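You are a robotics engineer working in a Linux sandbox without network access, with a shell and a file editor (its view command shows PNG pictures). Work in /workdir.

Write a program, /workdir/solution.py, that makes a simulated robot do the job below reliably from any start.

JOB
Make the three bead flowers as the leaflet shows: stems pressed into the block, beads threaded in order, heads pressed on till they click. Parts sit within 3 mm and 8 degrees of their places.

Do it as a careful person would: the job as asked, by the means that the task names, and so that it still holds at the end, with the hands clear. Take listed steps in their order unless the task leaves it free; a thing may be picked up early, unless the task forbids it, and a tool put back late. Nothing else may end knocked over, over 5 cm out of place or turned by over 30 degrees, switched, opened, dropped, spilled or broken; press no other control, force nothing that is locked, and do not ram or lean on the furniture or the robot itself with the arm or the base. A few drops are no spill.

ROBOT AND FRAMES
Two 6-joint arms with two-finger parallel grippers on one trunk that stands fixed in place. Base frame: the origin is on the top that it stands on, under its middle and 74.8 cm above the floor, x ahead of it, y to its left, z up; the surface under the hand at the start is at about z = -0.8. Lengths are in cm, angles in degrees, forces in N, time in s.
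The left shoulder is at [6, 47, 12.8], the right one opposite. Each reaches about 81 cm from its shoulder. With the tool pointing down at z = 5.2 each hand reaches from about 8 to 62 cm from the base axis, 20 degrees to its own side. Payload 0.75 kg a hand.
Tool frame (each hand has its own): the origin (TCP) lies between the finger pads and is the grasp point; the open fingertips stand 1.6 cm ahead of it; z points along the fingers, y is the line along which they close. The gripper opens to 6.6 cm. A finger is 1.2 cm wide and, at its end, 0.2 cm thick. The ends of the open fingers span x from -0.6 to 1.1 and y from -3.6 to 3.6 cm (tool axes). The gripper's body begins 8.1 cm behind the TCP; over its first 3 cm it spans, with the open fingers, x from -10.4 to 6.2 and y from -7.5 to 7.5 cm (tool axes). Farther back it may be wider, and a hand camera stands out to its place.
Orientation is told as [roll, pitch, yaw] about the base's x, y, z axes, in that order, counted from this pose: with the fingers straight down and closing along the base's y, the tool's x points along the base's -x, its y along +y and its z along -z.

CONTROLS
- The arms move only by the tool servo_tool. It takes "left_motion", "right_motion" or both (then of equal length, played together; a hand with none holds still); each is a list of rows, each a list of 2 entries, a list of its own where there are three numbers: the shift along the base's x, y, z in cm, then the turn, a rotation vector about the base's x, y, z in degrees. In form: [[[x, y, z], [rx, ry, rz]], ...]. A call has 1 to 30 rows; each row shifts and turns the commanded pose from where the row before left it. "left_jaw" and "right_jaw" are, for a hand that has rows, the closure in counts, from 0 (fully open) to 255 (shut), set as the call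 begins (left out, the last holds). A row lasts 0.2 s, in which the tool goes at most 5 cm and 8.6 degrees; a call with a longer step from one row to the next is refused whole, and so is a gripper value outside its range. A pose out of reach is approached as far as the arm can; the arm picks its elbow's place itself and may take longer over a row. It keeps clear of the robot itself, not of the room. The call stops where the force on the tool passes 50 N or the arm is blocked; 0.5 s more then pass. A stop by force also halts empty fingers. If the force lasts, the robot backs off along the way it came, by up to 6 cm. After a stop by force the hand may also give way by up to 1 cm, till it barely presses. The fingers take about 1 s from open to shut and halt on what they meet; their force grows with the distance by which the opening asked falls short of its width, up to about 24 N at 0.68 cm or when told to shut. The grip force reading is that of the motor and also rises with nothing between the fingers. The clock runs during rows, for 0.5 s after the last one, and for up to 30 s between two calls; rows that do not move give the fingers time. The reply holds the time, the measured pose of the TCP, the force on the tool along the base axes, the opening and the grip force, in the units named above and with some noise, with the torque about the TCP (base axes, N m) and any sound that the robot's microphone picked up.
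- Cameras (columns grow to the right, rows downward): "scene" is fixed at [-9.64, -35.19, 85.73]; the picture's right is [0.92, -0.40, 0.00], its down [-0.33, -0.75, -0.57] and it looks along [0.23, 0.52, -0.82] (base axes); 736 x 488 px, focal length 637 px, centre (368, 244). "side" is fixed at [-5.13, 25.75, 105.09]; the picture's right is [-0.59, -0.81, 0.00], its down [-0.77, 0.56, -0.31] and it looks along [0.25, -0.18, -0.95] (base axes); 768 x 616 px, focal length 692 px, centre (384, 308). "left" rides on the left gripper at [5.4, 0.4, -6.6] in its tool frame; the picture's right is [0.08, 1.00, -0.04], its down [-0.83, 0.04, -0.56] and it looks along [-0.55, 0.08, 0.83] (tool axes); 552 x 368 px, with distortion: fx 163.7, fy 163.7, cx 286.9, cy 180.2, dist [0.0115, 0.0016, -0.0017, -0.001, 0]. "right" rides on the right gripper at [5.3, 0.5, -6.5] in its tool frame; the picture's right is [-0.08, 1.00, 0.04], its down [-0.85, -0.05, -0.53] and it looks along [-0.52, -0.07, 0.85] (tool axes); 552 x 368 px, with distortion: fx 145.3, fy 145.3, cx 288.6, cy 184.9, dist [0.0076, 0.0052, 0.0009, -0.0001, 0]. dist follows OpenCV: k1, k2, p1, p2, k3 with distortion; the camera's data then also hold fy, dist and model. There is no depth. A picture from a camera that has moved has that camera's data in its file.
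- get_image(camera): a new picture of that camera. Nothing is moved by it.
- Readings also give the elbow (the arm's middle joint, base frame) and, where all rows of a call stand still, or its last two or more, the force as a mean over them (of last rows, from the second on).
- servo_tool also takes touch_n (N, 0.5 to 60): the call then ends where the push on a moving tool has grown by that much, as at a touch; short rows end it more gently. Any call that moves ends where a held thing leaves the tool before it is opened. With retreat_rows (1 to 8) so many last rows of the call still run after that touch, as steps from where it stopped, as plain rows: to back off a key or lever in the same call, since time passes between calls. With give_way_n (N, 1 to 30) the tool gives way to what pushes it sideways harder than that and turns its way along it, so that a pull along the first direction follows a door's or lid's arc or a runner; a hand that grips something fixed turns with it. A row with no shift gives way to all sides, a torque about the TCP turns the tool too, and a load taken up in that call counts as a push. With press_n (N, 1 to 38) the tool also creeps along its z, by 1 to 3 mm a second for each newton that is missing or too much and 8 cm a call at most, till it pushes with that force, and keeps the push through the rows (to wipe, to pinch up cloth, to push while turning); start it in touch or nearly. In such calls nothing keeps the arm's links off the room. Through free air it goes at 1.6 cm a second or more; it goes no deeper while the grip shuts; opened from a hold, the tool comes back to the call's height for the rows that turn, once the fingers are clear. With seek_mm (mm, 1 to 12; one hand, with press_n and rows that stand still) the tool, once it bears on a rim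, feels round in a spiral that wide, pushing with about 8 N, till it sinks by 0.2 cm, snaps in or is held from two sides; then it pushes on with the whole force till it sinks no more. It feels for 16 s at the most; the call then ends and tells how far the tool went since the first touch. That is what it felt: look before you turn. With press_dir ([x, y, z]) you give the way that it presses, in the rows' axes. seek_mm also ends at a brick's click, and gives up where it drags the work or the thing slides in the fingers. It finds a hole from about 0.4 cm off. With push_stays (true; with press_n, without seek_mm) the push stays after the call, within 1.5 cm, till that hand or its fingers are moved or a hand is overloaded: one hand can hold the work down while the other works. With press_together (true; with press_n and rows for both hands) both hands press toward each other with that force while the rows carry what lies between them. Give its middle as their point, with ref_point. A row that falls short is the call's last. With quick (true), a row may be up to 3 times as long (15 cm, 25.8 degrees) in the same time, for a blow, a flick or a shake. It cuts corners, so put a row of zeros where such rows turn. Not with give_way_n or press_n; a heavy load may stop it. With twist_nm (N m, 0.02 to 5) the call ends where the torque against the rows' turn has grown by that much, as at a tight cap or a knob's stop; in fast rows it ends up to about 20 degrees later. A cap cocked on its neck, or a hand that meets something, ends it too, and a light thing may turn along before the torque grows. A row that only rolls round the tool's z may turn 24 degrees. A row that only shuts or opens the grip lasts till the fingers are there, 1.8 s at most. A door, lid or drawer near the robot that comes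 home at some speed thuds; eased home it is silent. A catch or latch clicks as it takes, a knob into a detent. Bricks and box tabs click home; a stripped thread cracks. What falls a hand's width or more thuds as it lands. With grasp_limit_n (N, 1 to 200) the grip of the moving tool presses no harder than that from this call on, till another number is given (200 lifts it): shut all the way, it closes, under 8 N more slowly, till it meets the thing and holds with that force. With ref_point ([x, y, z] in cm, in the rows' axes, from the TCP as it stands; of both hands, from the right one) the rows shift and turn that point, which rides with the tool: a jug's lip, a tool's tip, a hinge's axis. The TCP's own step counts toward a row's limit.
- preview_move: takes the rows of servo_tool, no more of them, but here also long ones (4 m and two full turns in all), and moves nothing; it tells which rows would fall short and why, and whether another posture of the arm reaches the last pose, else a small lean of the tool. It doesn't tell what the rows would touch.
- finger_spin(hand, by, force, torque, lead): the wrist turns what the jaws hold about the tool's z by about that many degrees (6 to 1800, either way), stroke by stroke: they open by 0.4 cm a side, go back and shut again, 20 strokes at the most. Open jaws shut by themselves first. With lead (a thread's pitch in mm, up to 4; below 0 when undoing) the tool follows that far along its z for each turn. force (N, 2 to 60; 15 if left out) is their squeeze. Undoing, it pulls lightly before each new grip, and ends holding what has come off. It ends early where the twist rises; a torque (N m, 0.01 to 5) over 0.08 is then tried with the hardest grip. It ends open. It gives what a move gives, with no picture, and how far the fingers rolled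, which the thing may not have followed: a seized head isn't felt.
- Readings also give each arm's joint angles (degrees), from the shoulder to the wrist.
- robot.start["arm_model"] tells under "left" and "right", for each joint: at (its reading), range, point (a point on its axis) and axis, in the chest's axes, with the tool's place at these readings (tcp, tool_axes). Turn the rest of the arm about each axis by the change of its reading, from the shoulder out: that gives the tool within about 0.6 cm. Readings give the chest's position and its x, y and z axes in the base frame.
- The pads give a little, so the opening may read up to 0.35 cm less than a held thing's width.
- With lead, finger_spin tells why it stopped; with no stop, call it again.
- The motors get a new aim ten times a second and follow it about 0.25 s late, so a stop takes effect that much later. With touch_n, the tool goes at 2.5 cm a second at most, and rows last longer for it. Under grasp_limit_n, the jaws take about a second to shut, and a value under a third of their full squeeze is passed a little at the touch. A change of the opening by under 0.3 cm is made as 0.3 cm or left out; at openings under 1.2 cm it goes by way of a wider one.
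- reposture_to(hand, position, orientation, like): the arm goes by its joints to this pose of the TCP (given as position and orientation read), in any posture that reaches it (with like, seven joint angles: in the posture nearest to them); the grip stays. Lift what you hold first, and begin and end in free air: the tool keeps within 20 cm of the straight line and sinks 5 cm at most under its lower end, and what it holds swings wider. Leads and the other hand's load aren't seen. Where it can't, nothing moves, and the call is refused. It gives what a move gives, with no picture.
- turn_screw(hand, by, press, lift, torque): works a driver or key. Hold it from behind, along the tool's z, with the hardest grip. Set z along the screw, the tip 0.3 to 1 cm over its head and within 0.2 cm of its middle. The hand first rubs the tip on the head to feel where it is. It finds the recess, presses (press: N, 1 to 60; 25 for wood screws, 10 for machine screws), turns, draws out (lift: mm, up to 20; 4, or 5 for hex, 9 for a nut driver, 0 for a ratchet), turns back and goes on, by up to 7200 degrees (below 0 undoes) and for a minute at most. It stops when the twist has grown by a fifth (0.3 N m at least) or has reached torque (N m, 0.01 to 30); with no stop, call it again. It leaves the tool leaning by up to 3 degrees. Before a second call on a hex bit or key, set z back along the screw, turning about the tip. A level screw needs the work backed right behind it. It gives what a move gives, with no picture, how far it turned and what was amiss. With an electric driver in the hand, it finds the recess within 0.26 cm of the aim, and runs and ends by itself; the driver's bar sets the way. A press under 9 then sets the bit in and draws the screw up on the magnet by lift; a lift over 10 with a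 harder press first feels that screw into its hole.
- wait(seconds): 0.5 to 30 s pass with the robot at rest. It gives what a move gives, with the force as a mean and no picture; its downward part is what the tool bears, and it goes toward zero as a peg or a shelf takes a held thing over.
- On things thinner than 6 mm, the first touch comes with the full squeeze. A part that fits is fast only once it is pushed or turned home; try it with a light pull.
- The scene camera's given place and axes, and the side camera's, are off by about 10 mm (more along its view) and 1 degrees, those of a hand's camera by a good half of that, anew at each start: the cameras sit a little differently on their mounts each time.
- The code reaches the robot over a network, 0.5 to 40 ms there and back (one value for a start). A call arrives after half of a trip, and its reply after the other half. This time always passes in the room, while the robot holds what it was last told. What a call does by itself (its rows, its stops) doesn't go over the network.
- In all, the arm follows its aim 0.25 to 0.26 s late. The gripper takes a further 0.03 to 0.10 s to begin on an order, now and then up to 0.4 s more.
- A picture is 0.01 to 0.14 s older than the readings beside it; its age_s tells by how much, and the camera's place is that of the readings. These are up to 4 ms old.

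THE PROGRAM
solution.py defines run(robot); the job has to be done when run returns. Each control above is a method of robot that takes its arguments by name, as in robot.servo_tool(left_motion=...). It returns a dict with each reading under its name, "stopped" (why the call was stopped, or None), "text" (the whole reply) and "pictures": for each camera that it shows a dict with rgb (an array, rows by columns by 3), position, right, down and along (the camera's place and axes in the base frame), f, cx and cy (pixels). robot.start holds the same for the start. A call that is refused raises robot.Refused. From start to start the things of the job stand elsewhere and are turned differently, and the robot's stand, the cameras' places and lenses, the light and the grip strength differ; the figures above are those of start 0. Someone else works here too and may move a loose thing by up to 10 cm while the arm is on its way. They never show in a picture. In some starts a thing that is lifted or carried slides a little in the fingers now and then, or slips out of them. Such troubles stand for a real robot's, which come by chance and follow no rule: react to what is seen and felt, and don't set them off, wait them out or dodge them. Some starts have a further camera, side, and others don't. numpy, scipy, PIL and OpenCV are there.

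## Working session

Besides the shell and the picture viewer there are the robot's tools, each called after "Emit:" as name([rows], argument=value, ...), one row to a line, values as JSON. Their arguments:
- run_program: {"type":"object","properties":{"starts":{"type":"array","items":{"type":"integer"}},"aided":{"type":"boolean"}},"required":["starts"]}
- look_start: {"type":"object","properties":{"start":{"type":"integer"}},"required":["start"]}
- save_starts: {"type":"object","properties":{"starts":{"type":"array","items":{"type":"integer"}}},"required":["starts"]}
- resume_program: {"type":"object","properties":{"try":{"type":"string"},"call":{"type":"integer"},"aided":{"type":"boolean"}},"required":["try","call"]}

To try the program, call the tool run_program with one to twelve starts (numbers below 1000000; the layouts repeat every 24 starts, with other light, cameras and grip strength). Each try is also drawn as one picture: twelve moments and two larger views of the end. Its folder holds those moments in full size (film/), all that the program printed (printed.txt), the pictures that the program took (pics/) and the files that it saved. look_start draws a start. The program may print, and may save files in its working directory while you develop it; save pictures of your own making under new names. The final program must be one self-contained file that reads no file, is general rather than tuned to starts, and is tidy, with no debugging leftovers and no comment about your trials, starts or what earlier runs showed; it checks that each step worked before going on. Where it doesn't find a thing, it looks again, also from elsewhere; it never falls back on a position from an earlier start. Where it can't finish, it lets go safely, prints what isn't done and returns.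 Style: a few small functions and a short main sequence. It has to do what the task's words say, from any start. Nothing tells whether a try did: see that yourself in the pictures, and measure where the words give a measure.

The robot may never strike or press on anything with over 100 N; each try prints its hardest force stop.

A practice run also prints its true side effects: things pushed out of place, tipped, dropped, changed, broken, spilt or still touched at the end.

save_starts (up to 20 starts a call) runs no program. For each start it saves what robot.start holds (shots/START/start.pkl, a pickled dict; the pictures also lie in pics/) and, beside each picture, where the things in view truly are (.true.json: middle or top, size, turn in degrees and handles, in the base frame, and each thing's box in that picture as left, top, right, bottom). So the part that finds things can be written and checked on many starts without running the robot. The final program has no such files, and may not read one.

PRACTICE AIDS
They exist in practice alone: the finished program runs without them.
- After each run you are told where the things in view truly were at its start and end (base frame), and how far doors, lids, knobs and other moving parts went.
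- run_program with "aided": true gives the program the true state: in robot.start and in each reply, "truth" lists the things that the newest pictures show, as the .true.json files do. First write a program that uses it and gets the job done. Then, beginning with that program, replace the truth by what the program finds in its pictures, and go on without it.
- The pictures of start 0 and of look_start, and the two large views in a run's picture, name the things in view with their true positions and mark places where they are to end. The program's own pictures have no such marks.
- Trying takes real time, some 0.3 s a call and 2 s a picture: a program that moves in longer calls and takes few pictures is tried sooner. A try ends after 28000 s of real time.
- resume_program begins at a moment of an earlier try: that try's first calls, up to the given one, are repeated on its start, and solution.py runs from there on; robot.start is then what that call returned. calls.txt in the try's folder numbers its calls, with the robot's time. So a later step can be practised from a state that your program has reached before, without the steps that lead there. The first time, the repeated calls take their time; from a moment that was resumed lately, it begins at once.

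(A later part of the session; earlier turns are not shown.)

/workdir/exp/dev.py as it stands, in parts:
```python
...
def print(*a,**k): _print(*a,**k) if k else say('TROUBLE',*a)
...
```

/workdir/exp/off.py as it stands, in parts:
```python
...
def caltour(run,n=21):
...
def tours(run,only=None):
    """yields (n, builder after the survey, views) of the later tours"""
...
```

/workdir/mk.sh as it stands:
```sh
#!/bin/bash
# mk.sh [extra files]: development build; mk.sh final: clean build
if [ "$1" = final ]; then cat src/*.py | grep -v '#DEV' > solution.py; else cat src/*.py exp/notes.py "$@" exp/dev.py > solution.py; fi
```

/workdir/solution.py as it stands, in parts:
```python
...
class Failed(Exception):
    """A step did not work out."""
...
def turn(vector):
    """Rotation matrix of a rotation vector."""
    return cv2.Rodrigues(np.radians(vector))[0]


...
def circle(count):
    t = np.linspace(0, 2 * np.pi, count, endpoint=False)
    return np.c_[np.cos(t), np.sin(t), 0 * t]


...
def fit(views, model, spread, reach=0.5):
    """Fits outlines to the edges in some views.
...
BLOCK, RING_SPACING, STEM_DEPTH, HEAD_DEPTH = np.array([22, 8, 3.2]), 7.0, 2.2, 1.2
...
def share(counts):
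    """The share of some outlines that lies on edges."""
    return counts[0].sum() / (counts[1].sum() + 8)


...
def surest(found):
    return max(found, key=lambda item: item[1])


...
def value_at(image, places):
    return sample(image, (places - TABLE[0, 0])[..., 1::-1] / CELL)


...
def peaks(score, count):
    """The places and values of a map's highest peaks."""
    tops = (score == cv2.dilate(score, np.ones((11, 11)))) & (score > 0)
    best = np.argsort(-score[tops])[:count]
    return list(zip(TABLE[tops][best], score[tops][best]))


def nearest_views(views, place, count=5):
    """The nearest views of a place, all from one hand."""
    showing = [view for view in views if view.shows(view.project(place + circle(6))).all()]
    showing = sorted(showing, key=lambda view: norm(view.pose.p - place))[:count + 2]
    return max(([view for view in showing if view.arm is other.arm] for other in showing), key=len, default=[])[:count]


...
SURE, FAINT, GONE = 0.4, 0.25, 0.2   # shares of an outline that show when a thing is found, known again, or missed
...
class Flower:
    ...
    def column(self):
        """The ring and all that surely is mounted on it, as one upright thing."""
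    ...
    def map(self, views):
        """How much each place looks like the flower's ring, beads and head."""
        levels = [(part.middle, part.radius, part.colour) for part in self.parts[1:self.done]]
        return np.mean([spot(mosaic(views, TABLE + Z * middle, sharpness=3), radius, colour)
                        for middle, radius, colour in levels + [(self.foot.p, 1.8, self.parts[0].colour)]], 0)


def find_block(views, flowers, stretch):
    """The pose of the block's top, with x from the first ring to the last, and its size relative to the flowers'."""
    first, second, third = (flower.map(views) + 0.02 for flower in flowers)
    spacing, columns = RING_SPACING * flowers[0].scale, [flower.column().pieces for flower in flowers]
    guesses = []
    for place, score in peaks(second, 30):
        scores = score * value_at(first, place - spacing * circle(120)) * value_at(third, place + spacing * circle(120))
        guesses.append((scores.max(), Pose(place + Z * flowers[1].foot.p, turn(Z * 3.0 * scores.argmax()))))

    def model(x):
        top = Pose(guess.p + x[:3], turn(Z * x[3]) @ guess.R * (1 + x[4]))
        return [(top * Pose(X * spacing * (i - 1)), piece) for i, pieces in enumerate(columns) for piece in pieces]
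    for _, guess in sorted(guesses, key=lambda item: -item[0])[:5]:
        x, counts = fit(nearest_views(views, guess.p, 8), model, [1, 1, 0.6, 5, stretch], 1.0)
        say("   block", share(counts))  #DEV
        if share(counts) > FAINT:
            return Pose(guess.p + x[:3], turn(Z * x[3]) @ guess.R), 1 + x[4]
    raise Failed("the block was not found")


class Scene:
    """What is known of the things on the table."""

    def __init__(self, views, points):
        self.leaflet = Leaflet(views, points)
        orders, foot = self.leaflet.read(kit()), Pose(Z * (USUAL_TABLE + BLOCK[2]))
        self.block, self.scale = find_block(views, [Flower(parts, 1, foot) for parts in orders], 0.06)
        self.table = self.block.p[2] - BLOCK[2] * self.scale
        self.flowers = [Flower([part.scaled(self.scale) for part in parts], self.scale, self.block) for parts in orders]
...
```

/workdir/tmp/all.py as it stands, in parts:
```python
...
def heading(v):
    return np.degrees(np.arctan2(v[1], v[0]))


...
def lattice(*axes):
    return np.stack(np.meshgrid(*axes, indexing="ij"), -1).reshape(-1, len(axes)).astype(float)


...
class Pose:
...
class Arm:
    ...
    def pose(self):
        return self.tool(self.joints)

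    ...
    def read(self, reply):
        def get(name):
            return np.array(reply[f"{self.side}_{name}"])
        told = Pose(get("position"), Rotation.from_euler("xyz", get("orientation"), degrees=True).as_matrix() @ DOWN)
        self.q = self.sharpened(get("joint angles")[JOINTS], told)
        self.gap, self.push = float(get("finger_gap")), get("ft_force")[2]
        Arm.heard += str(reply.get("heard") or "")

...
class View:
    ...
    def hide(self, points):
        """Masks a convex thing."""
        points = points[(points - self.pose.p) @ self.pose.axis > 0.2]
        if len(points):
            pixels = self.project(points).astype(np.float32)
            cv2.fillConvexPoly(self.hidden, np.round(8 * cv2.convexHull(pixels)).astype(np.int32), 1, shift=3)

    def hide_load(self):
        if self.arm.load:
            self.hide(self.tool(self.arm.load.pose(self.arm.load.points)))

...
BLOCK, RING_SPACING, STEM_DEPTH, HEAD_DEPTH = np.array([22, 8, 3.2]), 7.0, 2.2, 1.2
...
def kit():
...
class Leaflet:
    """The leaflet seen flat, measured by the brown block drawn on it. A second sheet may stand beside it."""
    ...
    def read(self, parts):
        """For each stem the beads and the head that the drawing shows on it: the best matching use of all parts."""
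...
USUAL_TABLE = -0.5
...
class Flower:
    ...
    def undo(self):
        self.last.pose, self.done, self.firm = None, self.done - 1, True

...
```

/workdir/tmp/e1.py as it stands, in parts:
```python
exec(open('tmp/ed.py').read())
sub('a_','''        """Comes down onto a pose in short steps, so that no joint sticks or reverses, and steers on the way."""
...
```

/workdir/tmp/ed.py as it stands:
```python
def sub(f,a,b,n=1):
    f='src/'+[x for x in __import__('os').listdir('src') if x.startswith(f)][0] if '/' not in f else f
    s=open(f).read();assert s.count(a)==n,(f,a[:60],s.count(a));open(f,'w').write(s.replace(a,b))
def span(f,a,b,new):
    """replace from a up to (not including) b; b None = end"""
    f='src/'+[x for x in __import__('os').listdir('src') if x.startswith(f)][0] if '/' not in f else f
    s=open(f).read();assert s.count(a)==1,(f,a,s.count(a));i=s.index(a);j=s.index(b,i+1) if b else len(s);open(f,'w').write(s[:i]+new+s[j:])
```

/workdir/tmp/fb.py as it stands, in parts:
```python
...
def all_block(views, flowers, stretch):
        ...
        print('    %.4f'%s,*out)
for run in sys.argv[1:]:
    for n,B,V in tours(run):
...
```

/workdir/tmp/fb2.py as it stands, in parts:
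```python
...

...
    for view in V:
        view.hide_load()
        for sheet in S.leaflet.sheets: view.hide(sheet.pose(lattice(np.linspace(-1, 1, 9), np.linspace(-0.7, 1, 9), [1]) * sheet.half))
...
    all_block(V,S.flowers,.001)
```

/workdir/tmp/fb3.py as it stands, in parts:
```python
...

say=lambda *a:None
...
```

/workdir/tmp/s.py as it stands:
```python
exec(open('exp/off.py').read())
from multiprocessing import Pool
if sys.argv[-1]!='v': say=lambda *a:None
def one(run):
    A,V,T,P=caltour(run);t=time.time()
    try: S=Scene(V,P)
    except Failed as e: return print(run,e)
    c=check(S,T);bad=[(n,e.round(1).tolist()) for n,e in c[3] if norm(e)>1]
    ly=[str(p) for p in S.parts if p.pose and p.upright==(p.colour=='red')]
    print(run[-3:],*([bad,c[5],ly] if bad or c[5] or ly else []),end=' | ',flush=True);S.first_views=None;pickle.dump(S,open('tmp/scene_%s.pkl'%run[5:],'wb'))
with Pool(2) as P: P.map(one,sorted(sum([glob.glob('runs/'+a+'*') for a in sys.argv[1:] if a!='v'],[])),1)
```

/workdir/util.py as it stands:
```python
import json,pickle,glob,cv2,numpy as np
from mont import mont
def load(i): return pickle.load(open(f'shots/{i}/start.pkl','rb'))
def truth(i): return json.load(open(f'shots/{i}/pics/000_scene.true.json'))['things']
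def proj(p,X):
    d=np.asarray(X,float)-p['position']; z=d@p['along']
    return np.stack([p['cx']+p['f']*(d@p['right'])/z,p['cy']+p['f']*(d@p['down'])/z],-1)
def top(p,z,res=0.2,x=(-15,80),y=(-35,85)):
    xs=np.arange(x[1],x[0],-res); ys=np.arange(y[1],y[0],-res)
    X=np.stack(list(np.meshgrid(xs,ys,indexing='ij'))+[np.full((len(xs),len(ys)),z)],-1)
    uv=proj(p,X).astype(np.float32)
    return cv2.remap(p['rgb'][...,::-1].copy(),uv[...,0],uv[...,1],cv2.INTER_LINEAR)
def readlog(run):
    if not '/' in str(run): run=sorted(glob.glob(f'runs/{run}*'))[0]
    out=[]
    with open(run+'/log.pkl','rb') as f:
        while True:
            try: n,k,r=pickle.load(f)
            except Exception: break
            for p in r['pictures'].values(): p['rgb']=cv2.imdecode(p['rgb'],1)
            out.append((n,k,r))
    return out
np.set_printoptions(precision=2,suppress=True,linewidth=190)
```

```bash
cd /workdir && cat src/h_act.py src/i_main.py
```

```text
# ---------------------------------------------------------------- handling one part

# Offsets (ahead, sideways) at which a part is offered when it meets a rim.
PECKS = [(0, 0), (-0.1, 0), (-0.03, 0), (-0.06, 0.1), (-0.06, -0.1), (0.12, 0), (-0.18, 0), (0.08, 0.13), (0.08, -0.13),
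         (0.26, 0), (-0.28, 0)]
FREE_WAY = {"stem": 1.55, "bead": 0.7, "head": 0.65}    # a part that gets this far is not on a rim
PROBE_WAY = {"stem": 1.95, "bead": 1.95, "head": 1.05}
GRIPPED_PUSH, MOST_PUSH = 13, 40   # the hardest push on a part in the fingers, and with shut fingertips
HEAD_YIELD = 0.45                  # a hand that gets farther than that has slid on the head or tipped it


def travel(arm, room, pose, gap):
    """Brings the hand to a pose by a free way; empty fingers take the given opening."""
    goal, arm.lead = arm.reachable([arm.joints_for(pose)])[0], np.zeros(6)
    for via in room.route(arm, goal, gap):
        arm.play([via], None if arm.load else gap)


def glance(arm, room, pose, point, all_round=False):
    """Views of a point from two free places beside a pose of the tool or from all round, and then from that pose."""
    way, side, views = flat(point - pose(arm.mount.p)), 3 * pose.R[:, 1], []
    ahead, far = unit(way) * np.clip(norm(way), 4, 6), way + 9 * circle(5 * all_round)
    near = [ahead + side, 0.4 * ahead - side, ahead - side, side, -side, ahead + 4 * Z, -0.6 * ahead, 4 * Z]
    for shift in (*far, *near):
        if len(views) < 2 + 3 * all_round and room.allows(arm, [arm.tool(arm.goal), pose + shift, pose]):
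            arm.line(pose + shift)
            views.append(look(arm))
    arm.line(pose)
    return views + [look(arm)]


def leans_back(pose):
    """Whether the fingers stand between the camera and what is below them."""
    return angle(pose.R[:, 0], Z) < 65


def examine(arm, room, part, move):
    """Looks closely at a part and mends its pose. Gives the precise grasp, or None if a new plan is needed."""
    travel(arm, room, move.grasp + HOVER * Z, opening(part, move.held))
    middle = move.grasp(move.held(Z * part.waist))
    views = glance(arm, room, move.grasp + (HOVER - 1) * Z, middle, part.sort != "head" and not part.upright)
    way = part.pose.axis if part.sort == "stem" else Z
    found = [locate(views, part.at(part.pose + shift * way), 1.4, 0.8) for shift in (0, 0.9, -0.9)]
    pose, shown = max(found, key=lambda item: item[1] - 0.02 * norm(item[0].p - part.pose.p))
    note("see", part, views, pose, shown)  #DEV
    if part.sort != "stem":
        other, better = surest(locate(views, guess, 1.2, 0.6) for guess in part.resting(part.base, part.leans))
        if better > shown: say("   other", angle(other.axis, Z), heading(other.axis), better)  #DEV
        if better > max(shown + 0.04, SURE) and (shown < FAINT or angle(other.axis, pose.axis) > 15):
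            part.pose = other
            return None
    if locate(views[-1:], part.at(pose), 0.4, 0.1)[1] < GONE:
        raise Failed(f"the {part} is no longer where it was")
    grasp, part.pose = pose * part.pose.inv * move.grasp, pose
    return grasp if room.cost(arm, grasp, HOVER, opening(part, move.held)) < move.cost + HARD else None


def take(arm, part, move, grasp):
    """Grips a part and lifts it."""
    arm.sink(grasp, PAD)
    arm.grip(0)
    held = arm.pose.inv * grasp * move.held
    note("grip", part, arm, grasp, held, move)  #DEV
    width = 2 * part.radius if part.sort == "stem" else np.ptp(move.held(part.points)[:, 1])
    if not 0.87 * width - 0.13 < arm.gap < 1.2 * width:
        raise Failed(f"the fingers have no good hold of the {part}")
    arm.load, part.pose = part.at(held + Y * (move.held.p - held.p)), None
    arm.line(grasp + HOVER * Z, 1.2)


def let_go(arm):
    """Opens the fingers and tells where the part was."""
    pose, gap, arm.load = arm.pose * arm.load.pose, opening(arm.load, arm.load.pose), None
    arm.grip(gap)
    return pose


def back_off(arm):
    """Lifts the hand clear after trouble. It keeps a part that it still holds."""
    if arm.gap < EMPTY_GAP:
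        arm.load = None
    if not arm.load:
        arm.grip(min(arm.gap + 1, FULL_GAP))
    arm.play([q for q in arm.postures(arm.pose, arm.pose + HOVER * Z, 1.5) if q is not None])
    arm.sync()


def check_hold(arm, views):
    """Measures how the part sits in the fingers, in which it may have slid or tipped, and masks it in the views."""
    part, riding = arm.load.at(arm.pose * arm.load.pose), [view.in_hand() for view in views]
    across = arm.pose.R[:, 1]
    tip, lean = {"stem": (4 * across, 2), "bead": (7 * np.cross(across, Z), 2), "head": (0 * Z, 8)}[part.sort]
    slips = [(np.zeros(6), 0)] + [(np.r_[-way * Z, 0, 0, 0], 0.15) for way in (0.5, 1)]
    slips += [(np.r_[0, 0, 0, count * tip], 0.05) for count in (1, -1, 2, -2) if tip.any()]
    found = [(part.pose, FAINT)]
    for slip, doubt in slips:
        guess = part.at(nudged(part.pose, slip, part.waist * Z))
        pose, counts = measure(riding, guess, 0.7 + 0.05 * part.height, [0.2, 0.2, 0.2, lean, lean])
        found.append((pose, certainty(part, counts) - doubt))
    note("hold", arm, views, *surest(found), [c for _, c in found[1:]])  #DEV
    arm.load.pose = arm.pose.inv * surest(found)[0]
    for view in views:
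        view.hide_load()


def put_down(arm, room, part, move):
    """Sets the held part down on the table."""
    travel(arm, room, move.target + HOVER * Z, arm.gap)
    check_hold(arm, [look(arm)])
    target = aligned(move.target, arm.load.pose, move.target * move.held)
    arm.sink(target + -0.2 * Z, PAD)
    note("put", part, arm, target)  #DEV
    pose = let_go(arm)
    part.pose = pose + Z * (move.target(move.held.p) - pose.p)
    arm.line(target + HOVER * Z, 2)


def straighten(arm, room, move):
    """Presses a stem's foot on the table and rights the hand about the grip, so that the stem pivots in the fingers."""
    travel(arm, room, move.target + HOVER * Z, arm.gap)
    arm.sink(move.target, PAD)
    pivot = Pose(arm.load.middle)
    leaning = move.target * pivot
    upright = Pose(leaning.p, swing(leaning.axis, -Z) @ leaning.R)
    for done in np.linspace(0, 1, 15):
        arm.press(leaning.towards(upright, done) * pivot.inv, 5)
        say("      right", done, arm.push, (arm.pose * pivot).p - leaning.p, arm.gap)  #DEV
    sunk = (upright + Z * (arm.pose(pivot.p) - upright.p)) * pivot.inv
    arm.load.pose = sunk.inv * move.target * move.held
    note("righted", arm, [look(arm)])  #DEV
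    arm.line(sunk + HOVER * Z, 2)
    check_hold(arm, [look(arm)])


def find_flower(views, flower):
    """Measures where a flower stands."""
    foot, counts = measure(views, flower.column(), 1.2, [1, 1, 0.3, 1, 1])
    note("column", flower, flower.column(), views, foot, counts)  #DEV
    if np.sort(counts[0] / (counts[1] + 8))[-2:].mean() < SURE:
        raise Failed("the block is no longer where it was")
    flower.stand(foot)


def check_flower(arm, flower):
    """Makes sure that as much of a flower as the hand can see is still in its place."""
    view = look(arm)
    view.hide_load()
    counts = measure([view], flower.column().at(flower.foot), 0.4, [0.3, 0.3, 0.1, 0.1, 0.1])[1]
    DEV["view"] = view  #DEV
    if counts[1].sum() > 20 and share(counts) < GONE:
        raise Failed("the block is no longer under the hand")


def engage(arm, room, flower, hover):
    """Offers the held part till stem and hole find each other; gives the tool pose at which to let go."""
    for ahead, sideways in PECKS:
        views = glance(arm, room, hover, flower.foot.p, leans_back(hover))
        check_hold(arm, views)
        find_flower(views, flower)
        entry = aligned(hover, arm.load.pose, Pose(flower.foot(Z * flower.mouth)))
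        entry += ahead * np.cross(entry.R[:, 1], Z) + sideways * entry.R[:, 1]
        arm.sink(entry + 0.3 * Z, arm.load.pose.p)
        check_flower(arm, flower)
        note("over", flower, arm, entry, (ahead, sideways), [DEV["view"]])  #DEV
        way = arm.probe(entry, PROBE_WAY[arm.load.sort])
        if way > FREE_WAY[arm.load.sort]:
            return entry + -Z * (min(way, flower.depth) if arm.load.sort == "bead" else flower.depth)
        note("blocked", flower, arm, entry, [look(arm)])  #DEV
        arm.line(entry + 4 * Z, 1.5)
    raise Failed(f"the {arm.load} does not go on")


def push(arm, pose, most, way):
    """Pushes down harder and harder, till the thing below clicks or has yielded that way."""
    for force in np.arange(6, 1.3 * most, 4):
        if "snap" not in Arm.heard and arm.push < most and arm.pose.p[2] > pose.p[2] - way:
            arm.press(pose, force)
            say("      press", force, arm.push, arm.pose.p - pose.p)  #DEV
    arm.press(pose, 0)


def find_mounted(views, part):
    """The pose of a part on its flower, where it may have turned about the stem, or None if it does not show there."""
    outline = replace(part, pieces=[piece for piece in part.pieces if piece.colour])
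    guesses = [outline.at(part.pose * Pose(0 * Z, turn(Z * spin))) for spin in part.spins]
    pose, shown = surest(locate(views, guess, 0.6, 0.4) for guess in guesses)
    note("sits", part, views, pose, shown)  #DEV
    return pose if shown > SURE and norm(pose.p - part.pose.p) < 1 else None


def mount(arm, room, flower, move):
    """Puts the held part on its flower."""
    sort, hover, Arm.heard = arm.load.sort, move.target + (flower.depth + 4) * Z, ""
    travel(arm, room, hover, arm.gap)
    end = engage(arm, room, flower, hover)
    if sort == "head":
        push(arm, end, GRIPPED_PUSH, HEAD_YIELD)
        if "snap" not in Arm.heard and arm.pose.p[2] < end.p[2] - HEAD_YIELD:
            if not find_mounted([look(arm)], arm.load.at(end * arm.load.pose)):
                raise Failed(f"the {arm.load} missed the stem")
    else:
        arm.line(end, 0.7)
    note("in", flower, arm, end)  #DEV
    flower.add(let_go(arm), firm="snap" in Arm.heard)
    arm.line(hover, 2)
    if sort == "bead":
        pose = find_mounted(glance(arm, room, hover, flower.foot.p, leans_back(hover)), flower.last)
        if pose:
            flower.confirm(pose)


def make_sure(arm, room, flower, move):
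    """Looks for the part that was put on last. Shut fingertips press a stem or a head till it clicks."""
    part, hover = flower.last, move.target + 4 * Z
    travel(arm, room, hover, FULL_GAP)
    views = glance(arm, room, hover, flower.foot.p)
    pose = part.sort == "head" and find_mounted(views, part)
    if not pose:
        find_flower(views, flower)
        pose = find_mounted(views, part)
    if not pose:
        flower.undo()
        raise Failed(f"the {part} is not on its flower")
    if part.sort != "bead":
        touch = move.target + (pose(Z * part.height) - move.target(PAD))
        arm.grip(0)
        arm.sink(touch + 0.2 * Z, PAD)
        arm.line(touch + -0.2 * Z)
        push(arm, touch, MOST_PUSH, 1.6)
        arm.line(hover)
        if "snap" not in Arm.heard:
            raise Failed(f"the {part} did not click")
    flower.confirm(pose)


# ---------------------------------------------------------------- the job

# Viewpoints (x, y, z, yaw, tilt) from which the hand cameras see the whole table.
TOURS = {"left": [(39, 40, 24, 20, -15), (40, 40, 26, 30, 15), (37, 40, 25, 67, 8), (30, 39, 24, 113, -4),
                  (34, 34, 25, 100, -15), (31, 22, 24, 62, -8), (26, 12, 25, 0, 25), (14, 14, 24, 10, 0),
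                  (36, 7, 24, -22, 6), (22, 4, 24, -70, 15), (16, 16, 24, -108, -13), (30, 20, 24, -140, -15),
                  (34, 20, 24, -76, -15), (35, 38, 24, -120, -3), (39, 44, 24, -140, -15), (31, 37, 25, -30, 0)],
         "right": [(29, -23, 24, 99, 6), (39, -13, 24, 41, 20), (26, -2, 24, 79, -2), (16, -6, 24, 18, -8),
                   (35, -5, 24, -56, -12), (23, -12, 24, -95, -2), (36, -16, 24, -44, -9), (29, -37, 25, 20, 0)]}
RESTS = {"left": (30, 45, 25, 0, 0), "right": (30, -45, 25, 0, 0)}
MOST_MOVES, MOST_TRIES = 12, 7   # moves for one part, and tries for one move


def viewpoint(arm, x, y, z, yaw, tilt):
    """A pose high over the table, and higher by what hangs from the hand."""
    return tool_pose([x, y, z + (arm.load.waist if arm.load else 0)], yaw, tilt)


class Builder:
    """Works with one arm at a time while the other one rests."""

    def __init__(self, robot):
        self.troubles, self.scene, self.part = (Failed, robot.Refused), None, None
        self.arms = [Arm(robot, side) for side in TOURS]
        self.busy = self.arms[-1]

    def go(self, pose):
        if self.scene:
            travel(self.busy, Room(self.scene, self.arms), pose, FULL_GAP)
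        else:
            self.busy.play([self.busy.joints_for(pose)], FULL_GAP)

    def use(self, arm):
        """Sends the arm that worked last to its resting place unless it goes on."""
        if self.busy is not arm:
            self.go(viewpoint(self.busy, *RESTS[self.busy.side]))
        self.busy = arm or self.busy

    def tour(self, scatter):
        """Pictures of the whole table, from viewpoints that are scattered round the usual ones."""
        views = []
        for arm in self.arms:
            self.use(arm)
            for place in TOURS[arm.side]:
                pose = viewpoint(arm, *(place + scatter * RANDOM.uniform(-1, 1, 5) * [1, 1, 0.3, 5, 2]))
                if arm.joints_for(pose) is None or (self.scene and Room(self.scene, self.arms).crowds(arm, pose)):
                    continue
                self.go(pose)
                views.append(look(arm))
        return views

    def get_bearings(self):
        """Calibrates the arms, reads the leaflet and finds the kit."""
        for arm in self.arms:
            arm.sync()
        for scatter in (0, 1, 1.5):
            try:
                matches = Matches(self.tour(scatter))
                calibrate(self.arms, matches)
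                self.scene = Scene(matches.views, matches.points())
                note("scene", self)  #DEV
                return
            except Failed as trouble:
                print(f"Looking again: {trouble}")
        raise Failed("the kit was not found")

    def plan(self, part, tried):
        """The next move for a part or, where the fingers can't get at it, for a neighbour that is in their way."""
        holding = any(arm.load for arm in self.arms)
        if not holding and part.pose is None:
            raise Failed(f"the {part} is not in sight")
        for candidate in [self.part] if holding else [part, *self.scene.neighbours(part)]:
            move = Planner(self.scene, self.arms, candidate, tried).next_move()
            if move.cost < np.inf:
                return candidate, move
        raise Failed(f"no way to get at the {part}")

    def advance(self, part, tried):
        """Plans a move that is unlike those that were tried, and makes it."""
        self.part, move = self.plan(part, tried)
        room, flower = Room(self.scene, self.arms, self.part), self.scene.flower_of(self.part)
        note("move", self, self.part, move)  #DEV
        tried.append(move)
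        self.use(move.arm)
        if self.part not in self.scene.loose:
            return make_sure(move.arm, room, flower, move)
        if not move.arm.load:
            grasp = examine(move.arm, room, self.part, move)
            if not grasp:
                return None
            take(move.arm, self.part, move, grasp)
        if move.mounts:
            return mount(move.arm, room, flower, move)
        if self.part.sort == "stem" and self.part.at(move.target * move.held).upright:
            return straighten(move.arm, room, move)
        return put_down(move.arm, room, self.part, move)

    def recover(self):
        """Looks at all things anew. A part that slipped right over its flower, or is nowhere else, may be on it."""
        arm, part, flower = self.busy, self.part, self.scene.flower_of(self.part)
        held, was = arm.load, arm.pose * arm.load.pose if arm.load else part.pose or flower.foot
        due = part in self.scene.to_do[:1]
        back_off(arm)
        if part in self.scene.loose:
            part.pose = None
        if arm.load or not (held and due and norm(flat(was.p - flower.foot.p)) < 1):
            self.scene.survey(self.tour(3), held=arm.load and part)
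        if due and not (arm.load or part.pose):
            flower.add(was, firm=False)
        if part.sort == "stem" and part.pose and not part.upright:   # its ends look alike, but it topples over its foot
            part.pose = min(part.pose, part.flipped.pose, key=lambda pose: norm(flat(pose.p - was.p)))
        note("scene", self)  #DEV

    def handle(self, part):
        """Makes one move with a part. After trouble it looks again and tries another way."""
        self.part, tried = part, []
        for failures in range(MOST_TRIES):
            try:
                if failures:
                    self.recover()
                if part in self.scene.to_do:
                    self.advance(part, tried)
                return
            except self.troubles as trouble:
                print(f"Trouble with the {part}: {trouble}")
        raise Failed(f"the {part} could not be handled")

    def add(self, part):
        """Mounts a part."""
        for _ in range(MOST_MOVES):
            self.handle(part)
            if part not in self.scene.to_do:
                return
        raise Failed(f"the {part} could not be mounted")

    def make_room(self):
        """Moves the beads and heads that the flowers would hem in to free spots."""
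        for part in self.scene.loose:
            if part.sort != "stem" and part.pose and hemmed_in(self.scene, self.arms, part):
                self.handle(part)

    def withdraw(self):
        """Sets down what a hand still holds and takes the hands clear."""
        for arm in self.arms:
            try:
                if arm.load and arm.gap > EMPTY_GAP:
                    planner = Planner(self.scene, self.arms, self.part)
                    self.use(arm)
                    put_down(arm, planner.room, self.part, planner.lay_aside())
                self.use(None)
            except self.troubles as trouble:
                print(f"The {self.busy.side} hand is not clear: {trouble}")


def run(robot):
    builder = Builder(robot)
    try:
        builder.get_bearings()
        builder.make_room()
        for part in builder.scene.to_do:
            builder.add(part)
        print("The three flowers are made.")
    except builder.troubles as trouble:
        left = ", ".join(map(str, builder.scene.to_do)) if builder.scene else "all parts"
        print(f"Stopped: {trouble}. Not mounted: {left}.")
    builder.withdraw()
```

```bash
cd /workdir && export OMP_NUM_THREADS=1 OPENBLAS_NUM_THREADS=1 && python - <<'E'
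s=open('tmp/fb.py').read()
s=s[:s.index('for run in sys.argv')].replace('[:4]:','[:1]:')
open('tmp/fb2.py','w').write(s+'''
for n,B,V in tours('052_start304',(622,682,740)):
    S=B.scene;S.flowers[2].undo()
    for view in V:
        view.hide_load()
        for sheet in S.leaflet.sheets: view.hide(sheet.pose(lattice(np.linspace(-1, 1, 9), np.linspace(-0.7, 1, 9), [1]) * sheet.half))
    print(n,len(V),S.block.p.round(1),round(heading(S.block.R[:,0])),[f.done for f in S.flowers])
    all_block(V,S.flowers,.001)
''')
open('tmp/fb3.py','w').write(s+'''
say=lambda *a:None
for run in sorted(glob.glob('runs/022*')+glob.glob('runs/051*')+glob.glob('runs/021*')):
    try: A,V,T,P=caltour(run)
    except Exception as e: print(run,e); continue
    L=Leaflet(V,P);orders,foot=L.read(kit()),Pose(Z*(USUAL_TABLE+BLOCK[2]))
    print(run,end='');all_block(V,[Flower(p,1,foot) for p in orders],.06)
''')
E
python tmp/fb2.py & timeout 550 python tmp/fb3.py > tmp/fb3.txt; wait; cat tmp/fb3.txt
```

```text
622 22 [32.6 27.5  2.3] 87 [4, 1, 1]
    0.0208 [32.6 27.5  2.3] 87 share 0.59 [32.6 27.5  2.3] -93 share 0.78
682 24 [32.6 27.5  2.3] 97 [4, 1, 1]
    0.0262 [32.6 27.5  2.3] 97 share 0.41 [32.6 27.5  2.3] -93 share 0.77
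740 23 [32.6 27.5  2.3] -92 [4, 1, 1]
    0.0213 [32.6 27.5  2.3] 87 share 0.57 [32.6 27.5  2.3] -93 share 0.75
runs/021_start48    0.3958 [32.9 12.3  2.7] -107 share 0.85 [32.9 12.3  2.7] 73 share 0.78
runs/021_start49    0.1468 [36.1  9.   2.9] -101 share 0.97 [36.1  9.   2.9] 79 share 0.89
runs/021_start51    0.3610 [36.3 21.6  3.5] 168 share 0.63 [36.1 21.6  3.8] -12 share 0.59
runs/021_start52    0.1106 [23.8 10.8  3.1] 0 share 0.93 [23.8 10.8  3.1] 180 share 0.75
runs/022_start72    0.2160 [32.8 12.4  2.6] -107 share 0.93 [32.8 12.4  2.6] 73 share 0.86
runs/022_start73    0.3333 [36.1  9.1  2.8] -101 share 0.99 [36.1  9.1  2.8] 79 share 0.85
runs/022_start74    0.2876 [29.6  7.3  2.7] 85 share 0.98 [29.6  7.3  2.7] -95 share 0.86
runs/022_start75    0.1367 [35.8 21.7  2.6] 169 share 0.90 [35.8 21.7  2.6] -11 share 0.90
runs/022_start76    0.1678 [23.8 10.8  2.7] 0 share 0.97 [23.8 10.8  2.7] 180 share 0.86
runs/022_start77    0.1343 [26.4 21.3  2.8] -88 share 0.93 [26.4 21.3  2.8] 92 share 0.82
runs/022_start78    0.0937 [29.3 16.4  2.8] 162 share 0.98 [29.3 16.4  2.8] -18 share 0.68
runs/022_start79    0.5398 [33.3  4.5  2.4] -13 share 0.98 [33.3  4.5  2.4] 168 share 0.92
runs/022_start80    0.0858 [26.2 20.8  3. ] 167 share 0.98 [26.2 20.8  2.9] -13 share 0.74
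runs/022_start81    0.0963 [18.6 21.5  2.8] -106 share 0.97 [18.6 21.5  2.8] 74 share 0.68
runs/022_start82    0.2807 [32.4 18.9  2.5] -106 share 0.95 [32.4 18.9  2.5] 74 share 0.90
runs/022_start83    0.1297 [29.3 20.6  2.5] -84 share 0.98 [29.3 20.6  2.5] 96 share 0.85
runs/051_start304    0.0760 [32.9 27.4  2.3] -93 share 0.84 [32.9 27.4  2.3] 87 share 0.83
runs/051_start308    0.2338 [37.8  8.1  2.1] -89 share 0.99 [37.8  8.1  2.1] 91 share 0.88
```

```bash
cd /workdir && export OMP_NUM_THREADS=1 OPENBLAS_NUM_THREADS=1 && python - <<'E'
exec(open('tmp/ed.py').read())
span('f_','def find_block(','class Scene:','''def block_guesses(views, flowers):
    """Poses of the block's top, with x from the first ring to the last, the likeliest first."""
    first, second, third = (flower.map(views) + 0.02 for flower in flowers)
    ways, guesses = RING_SPACING * flowers[0].scale * circle(120), []
    for place, score in peaks(second, 30):
        scores = score * value_at(first, place - ways) * value_at(third, place + ways)
        guesses.append((scores.max(), Pose(place + Z * flowers[1].foot.p, turn(Z * 3.0 * scores.argmax()))))
    return [pose for _, pose in sorted(guesses, key=lambda item: -item[0])[:5]]


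def find_block(views, flowers, stretch):
    """The pose of the block's top and its size relative to the flowers'. Each guess is also tried end for end."""
    spacing, columns = RING_SPACING * flowers[0].scale, [flower.column().pieces for flower in flowers]

    def attempt(guess, doubt):
        def model(x):
            top = Pose(guess.p + x[:3], turn(Z * x[3]) @ guess.R * (1 + x[4]))
            return [(top * Pose(X * spacing * (i - 1)), piece) for i, pieces in enumerate(columns) for piece in pieces]
        x, counts = fit(nearest_views(views, guess.p, 8), model, [1, 1, 0.6, 5, stretch], 1.0)
        say("   block", share(counts))  #DEV
        return (Pose(guess.p + x[:3], turn(Z * x[3]) @ guess.R), 1 + x[4]), share(counts) - doubt

    for pose in block_guesses(views, flowers):
        found, shown = surest([attempt(pose, 0), attempt(pose * Pose(0 * Z, turn(Z * 180)), 0.08)])
        if shown > FAINT:
            return found
    raise Failed("the block was not found")


''')
E
grep -n "def surest" -A4 src/*.py
cat > tmp/fb4.py <<'E'
exec(open('exp/off.py').read())
for n,B,V in tours('052_start304',(622,682,740)):
    S=B.scene;S.flowers[2].undo()
    for view in V:
        view.hide_load()
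        for sheet in S.leaflet.sheets: view.hide(sheet.pose(lattice(np.linspace(-1, 1, 9), np.linspace(-0.7, 1, 9), [1]) * sheet.half))
    b,s=find_block(V,S.flowers,.001);print(n,b.p,heading(b.R[:,0]),s)
E
python tmp/fb4.py; ./mk.sh final; python tmp/lint.py; grep -n "DEV\|say(\|note(" solution.py; wc -l solution.py
```

```text
src/d_parts.py:149:def surest(found):
src/d_parts.py-150-    return max(found, key=lambda item: item[1])
src/d_parts.py-151-
src/d_parts.py-152-
src/d_parts.py-153-def locate(views, part, reach, rise=0.3):
   block 0.59
   block 0.78
622 [32.59 27.49  2.27] -92.51166286338264 0.9996798234519852
   block 0.41
   block 0.77
682 [32.59 27.5   2.31] -92.54346033559582 0.9996270169105071
   block 0.57
   block 0.75
740 [32.6  27.48  2.28] -92.5034432376142 0.999641823136328
long function fit 30
unused def run
1903 solution.py
```

```bash
cd /workdir && export OMP_NUM_THREADS=1 OPENBLAS_NUM_THREADS=1 && time timeout 560 python tmp/s.py 022 051
```

```text
t73 | t72 | t74 | t75 | t76 | t77 | t78 | t79 | t80 [('green stem', [-0.7, 0.4, -0.8])] [] [] | t81 | t82 | t83 | 304 | 308 | 
real	1m52.884s
user	3m30.318s
sys	0m3.479s
```

```bash
cd /workdir && cp solution.py tmp/final_053.py && rm -rf tmp/src_053 && cp -r src tmp/src_053 && df -h . | tail -1
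```

```text
/dev/vda        252G  4.3G   77G   6% /
```

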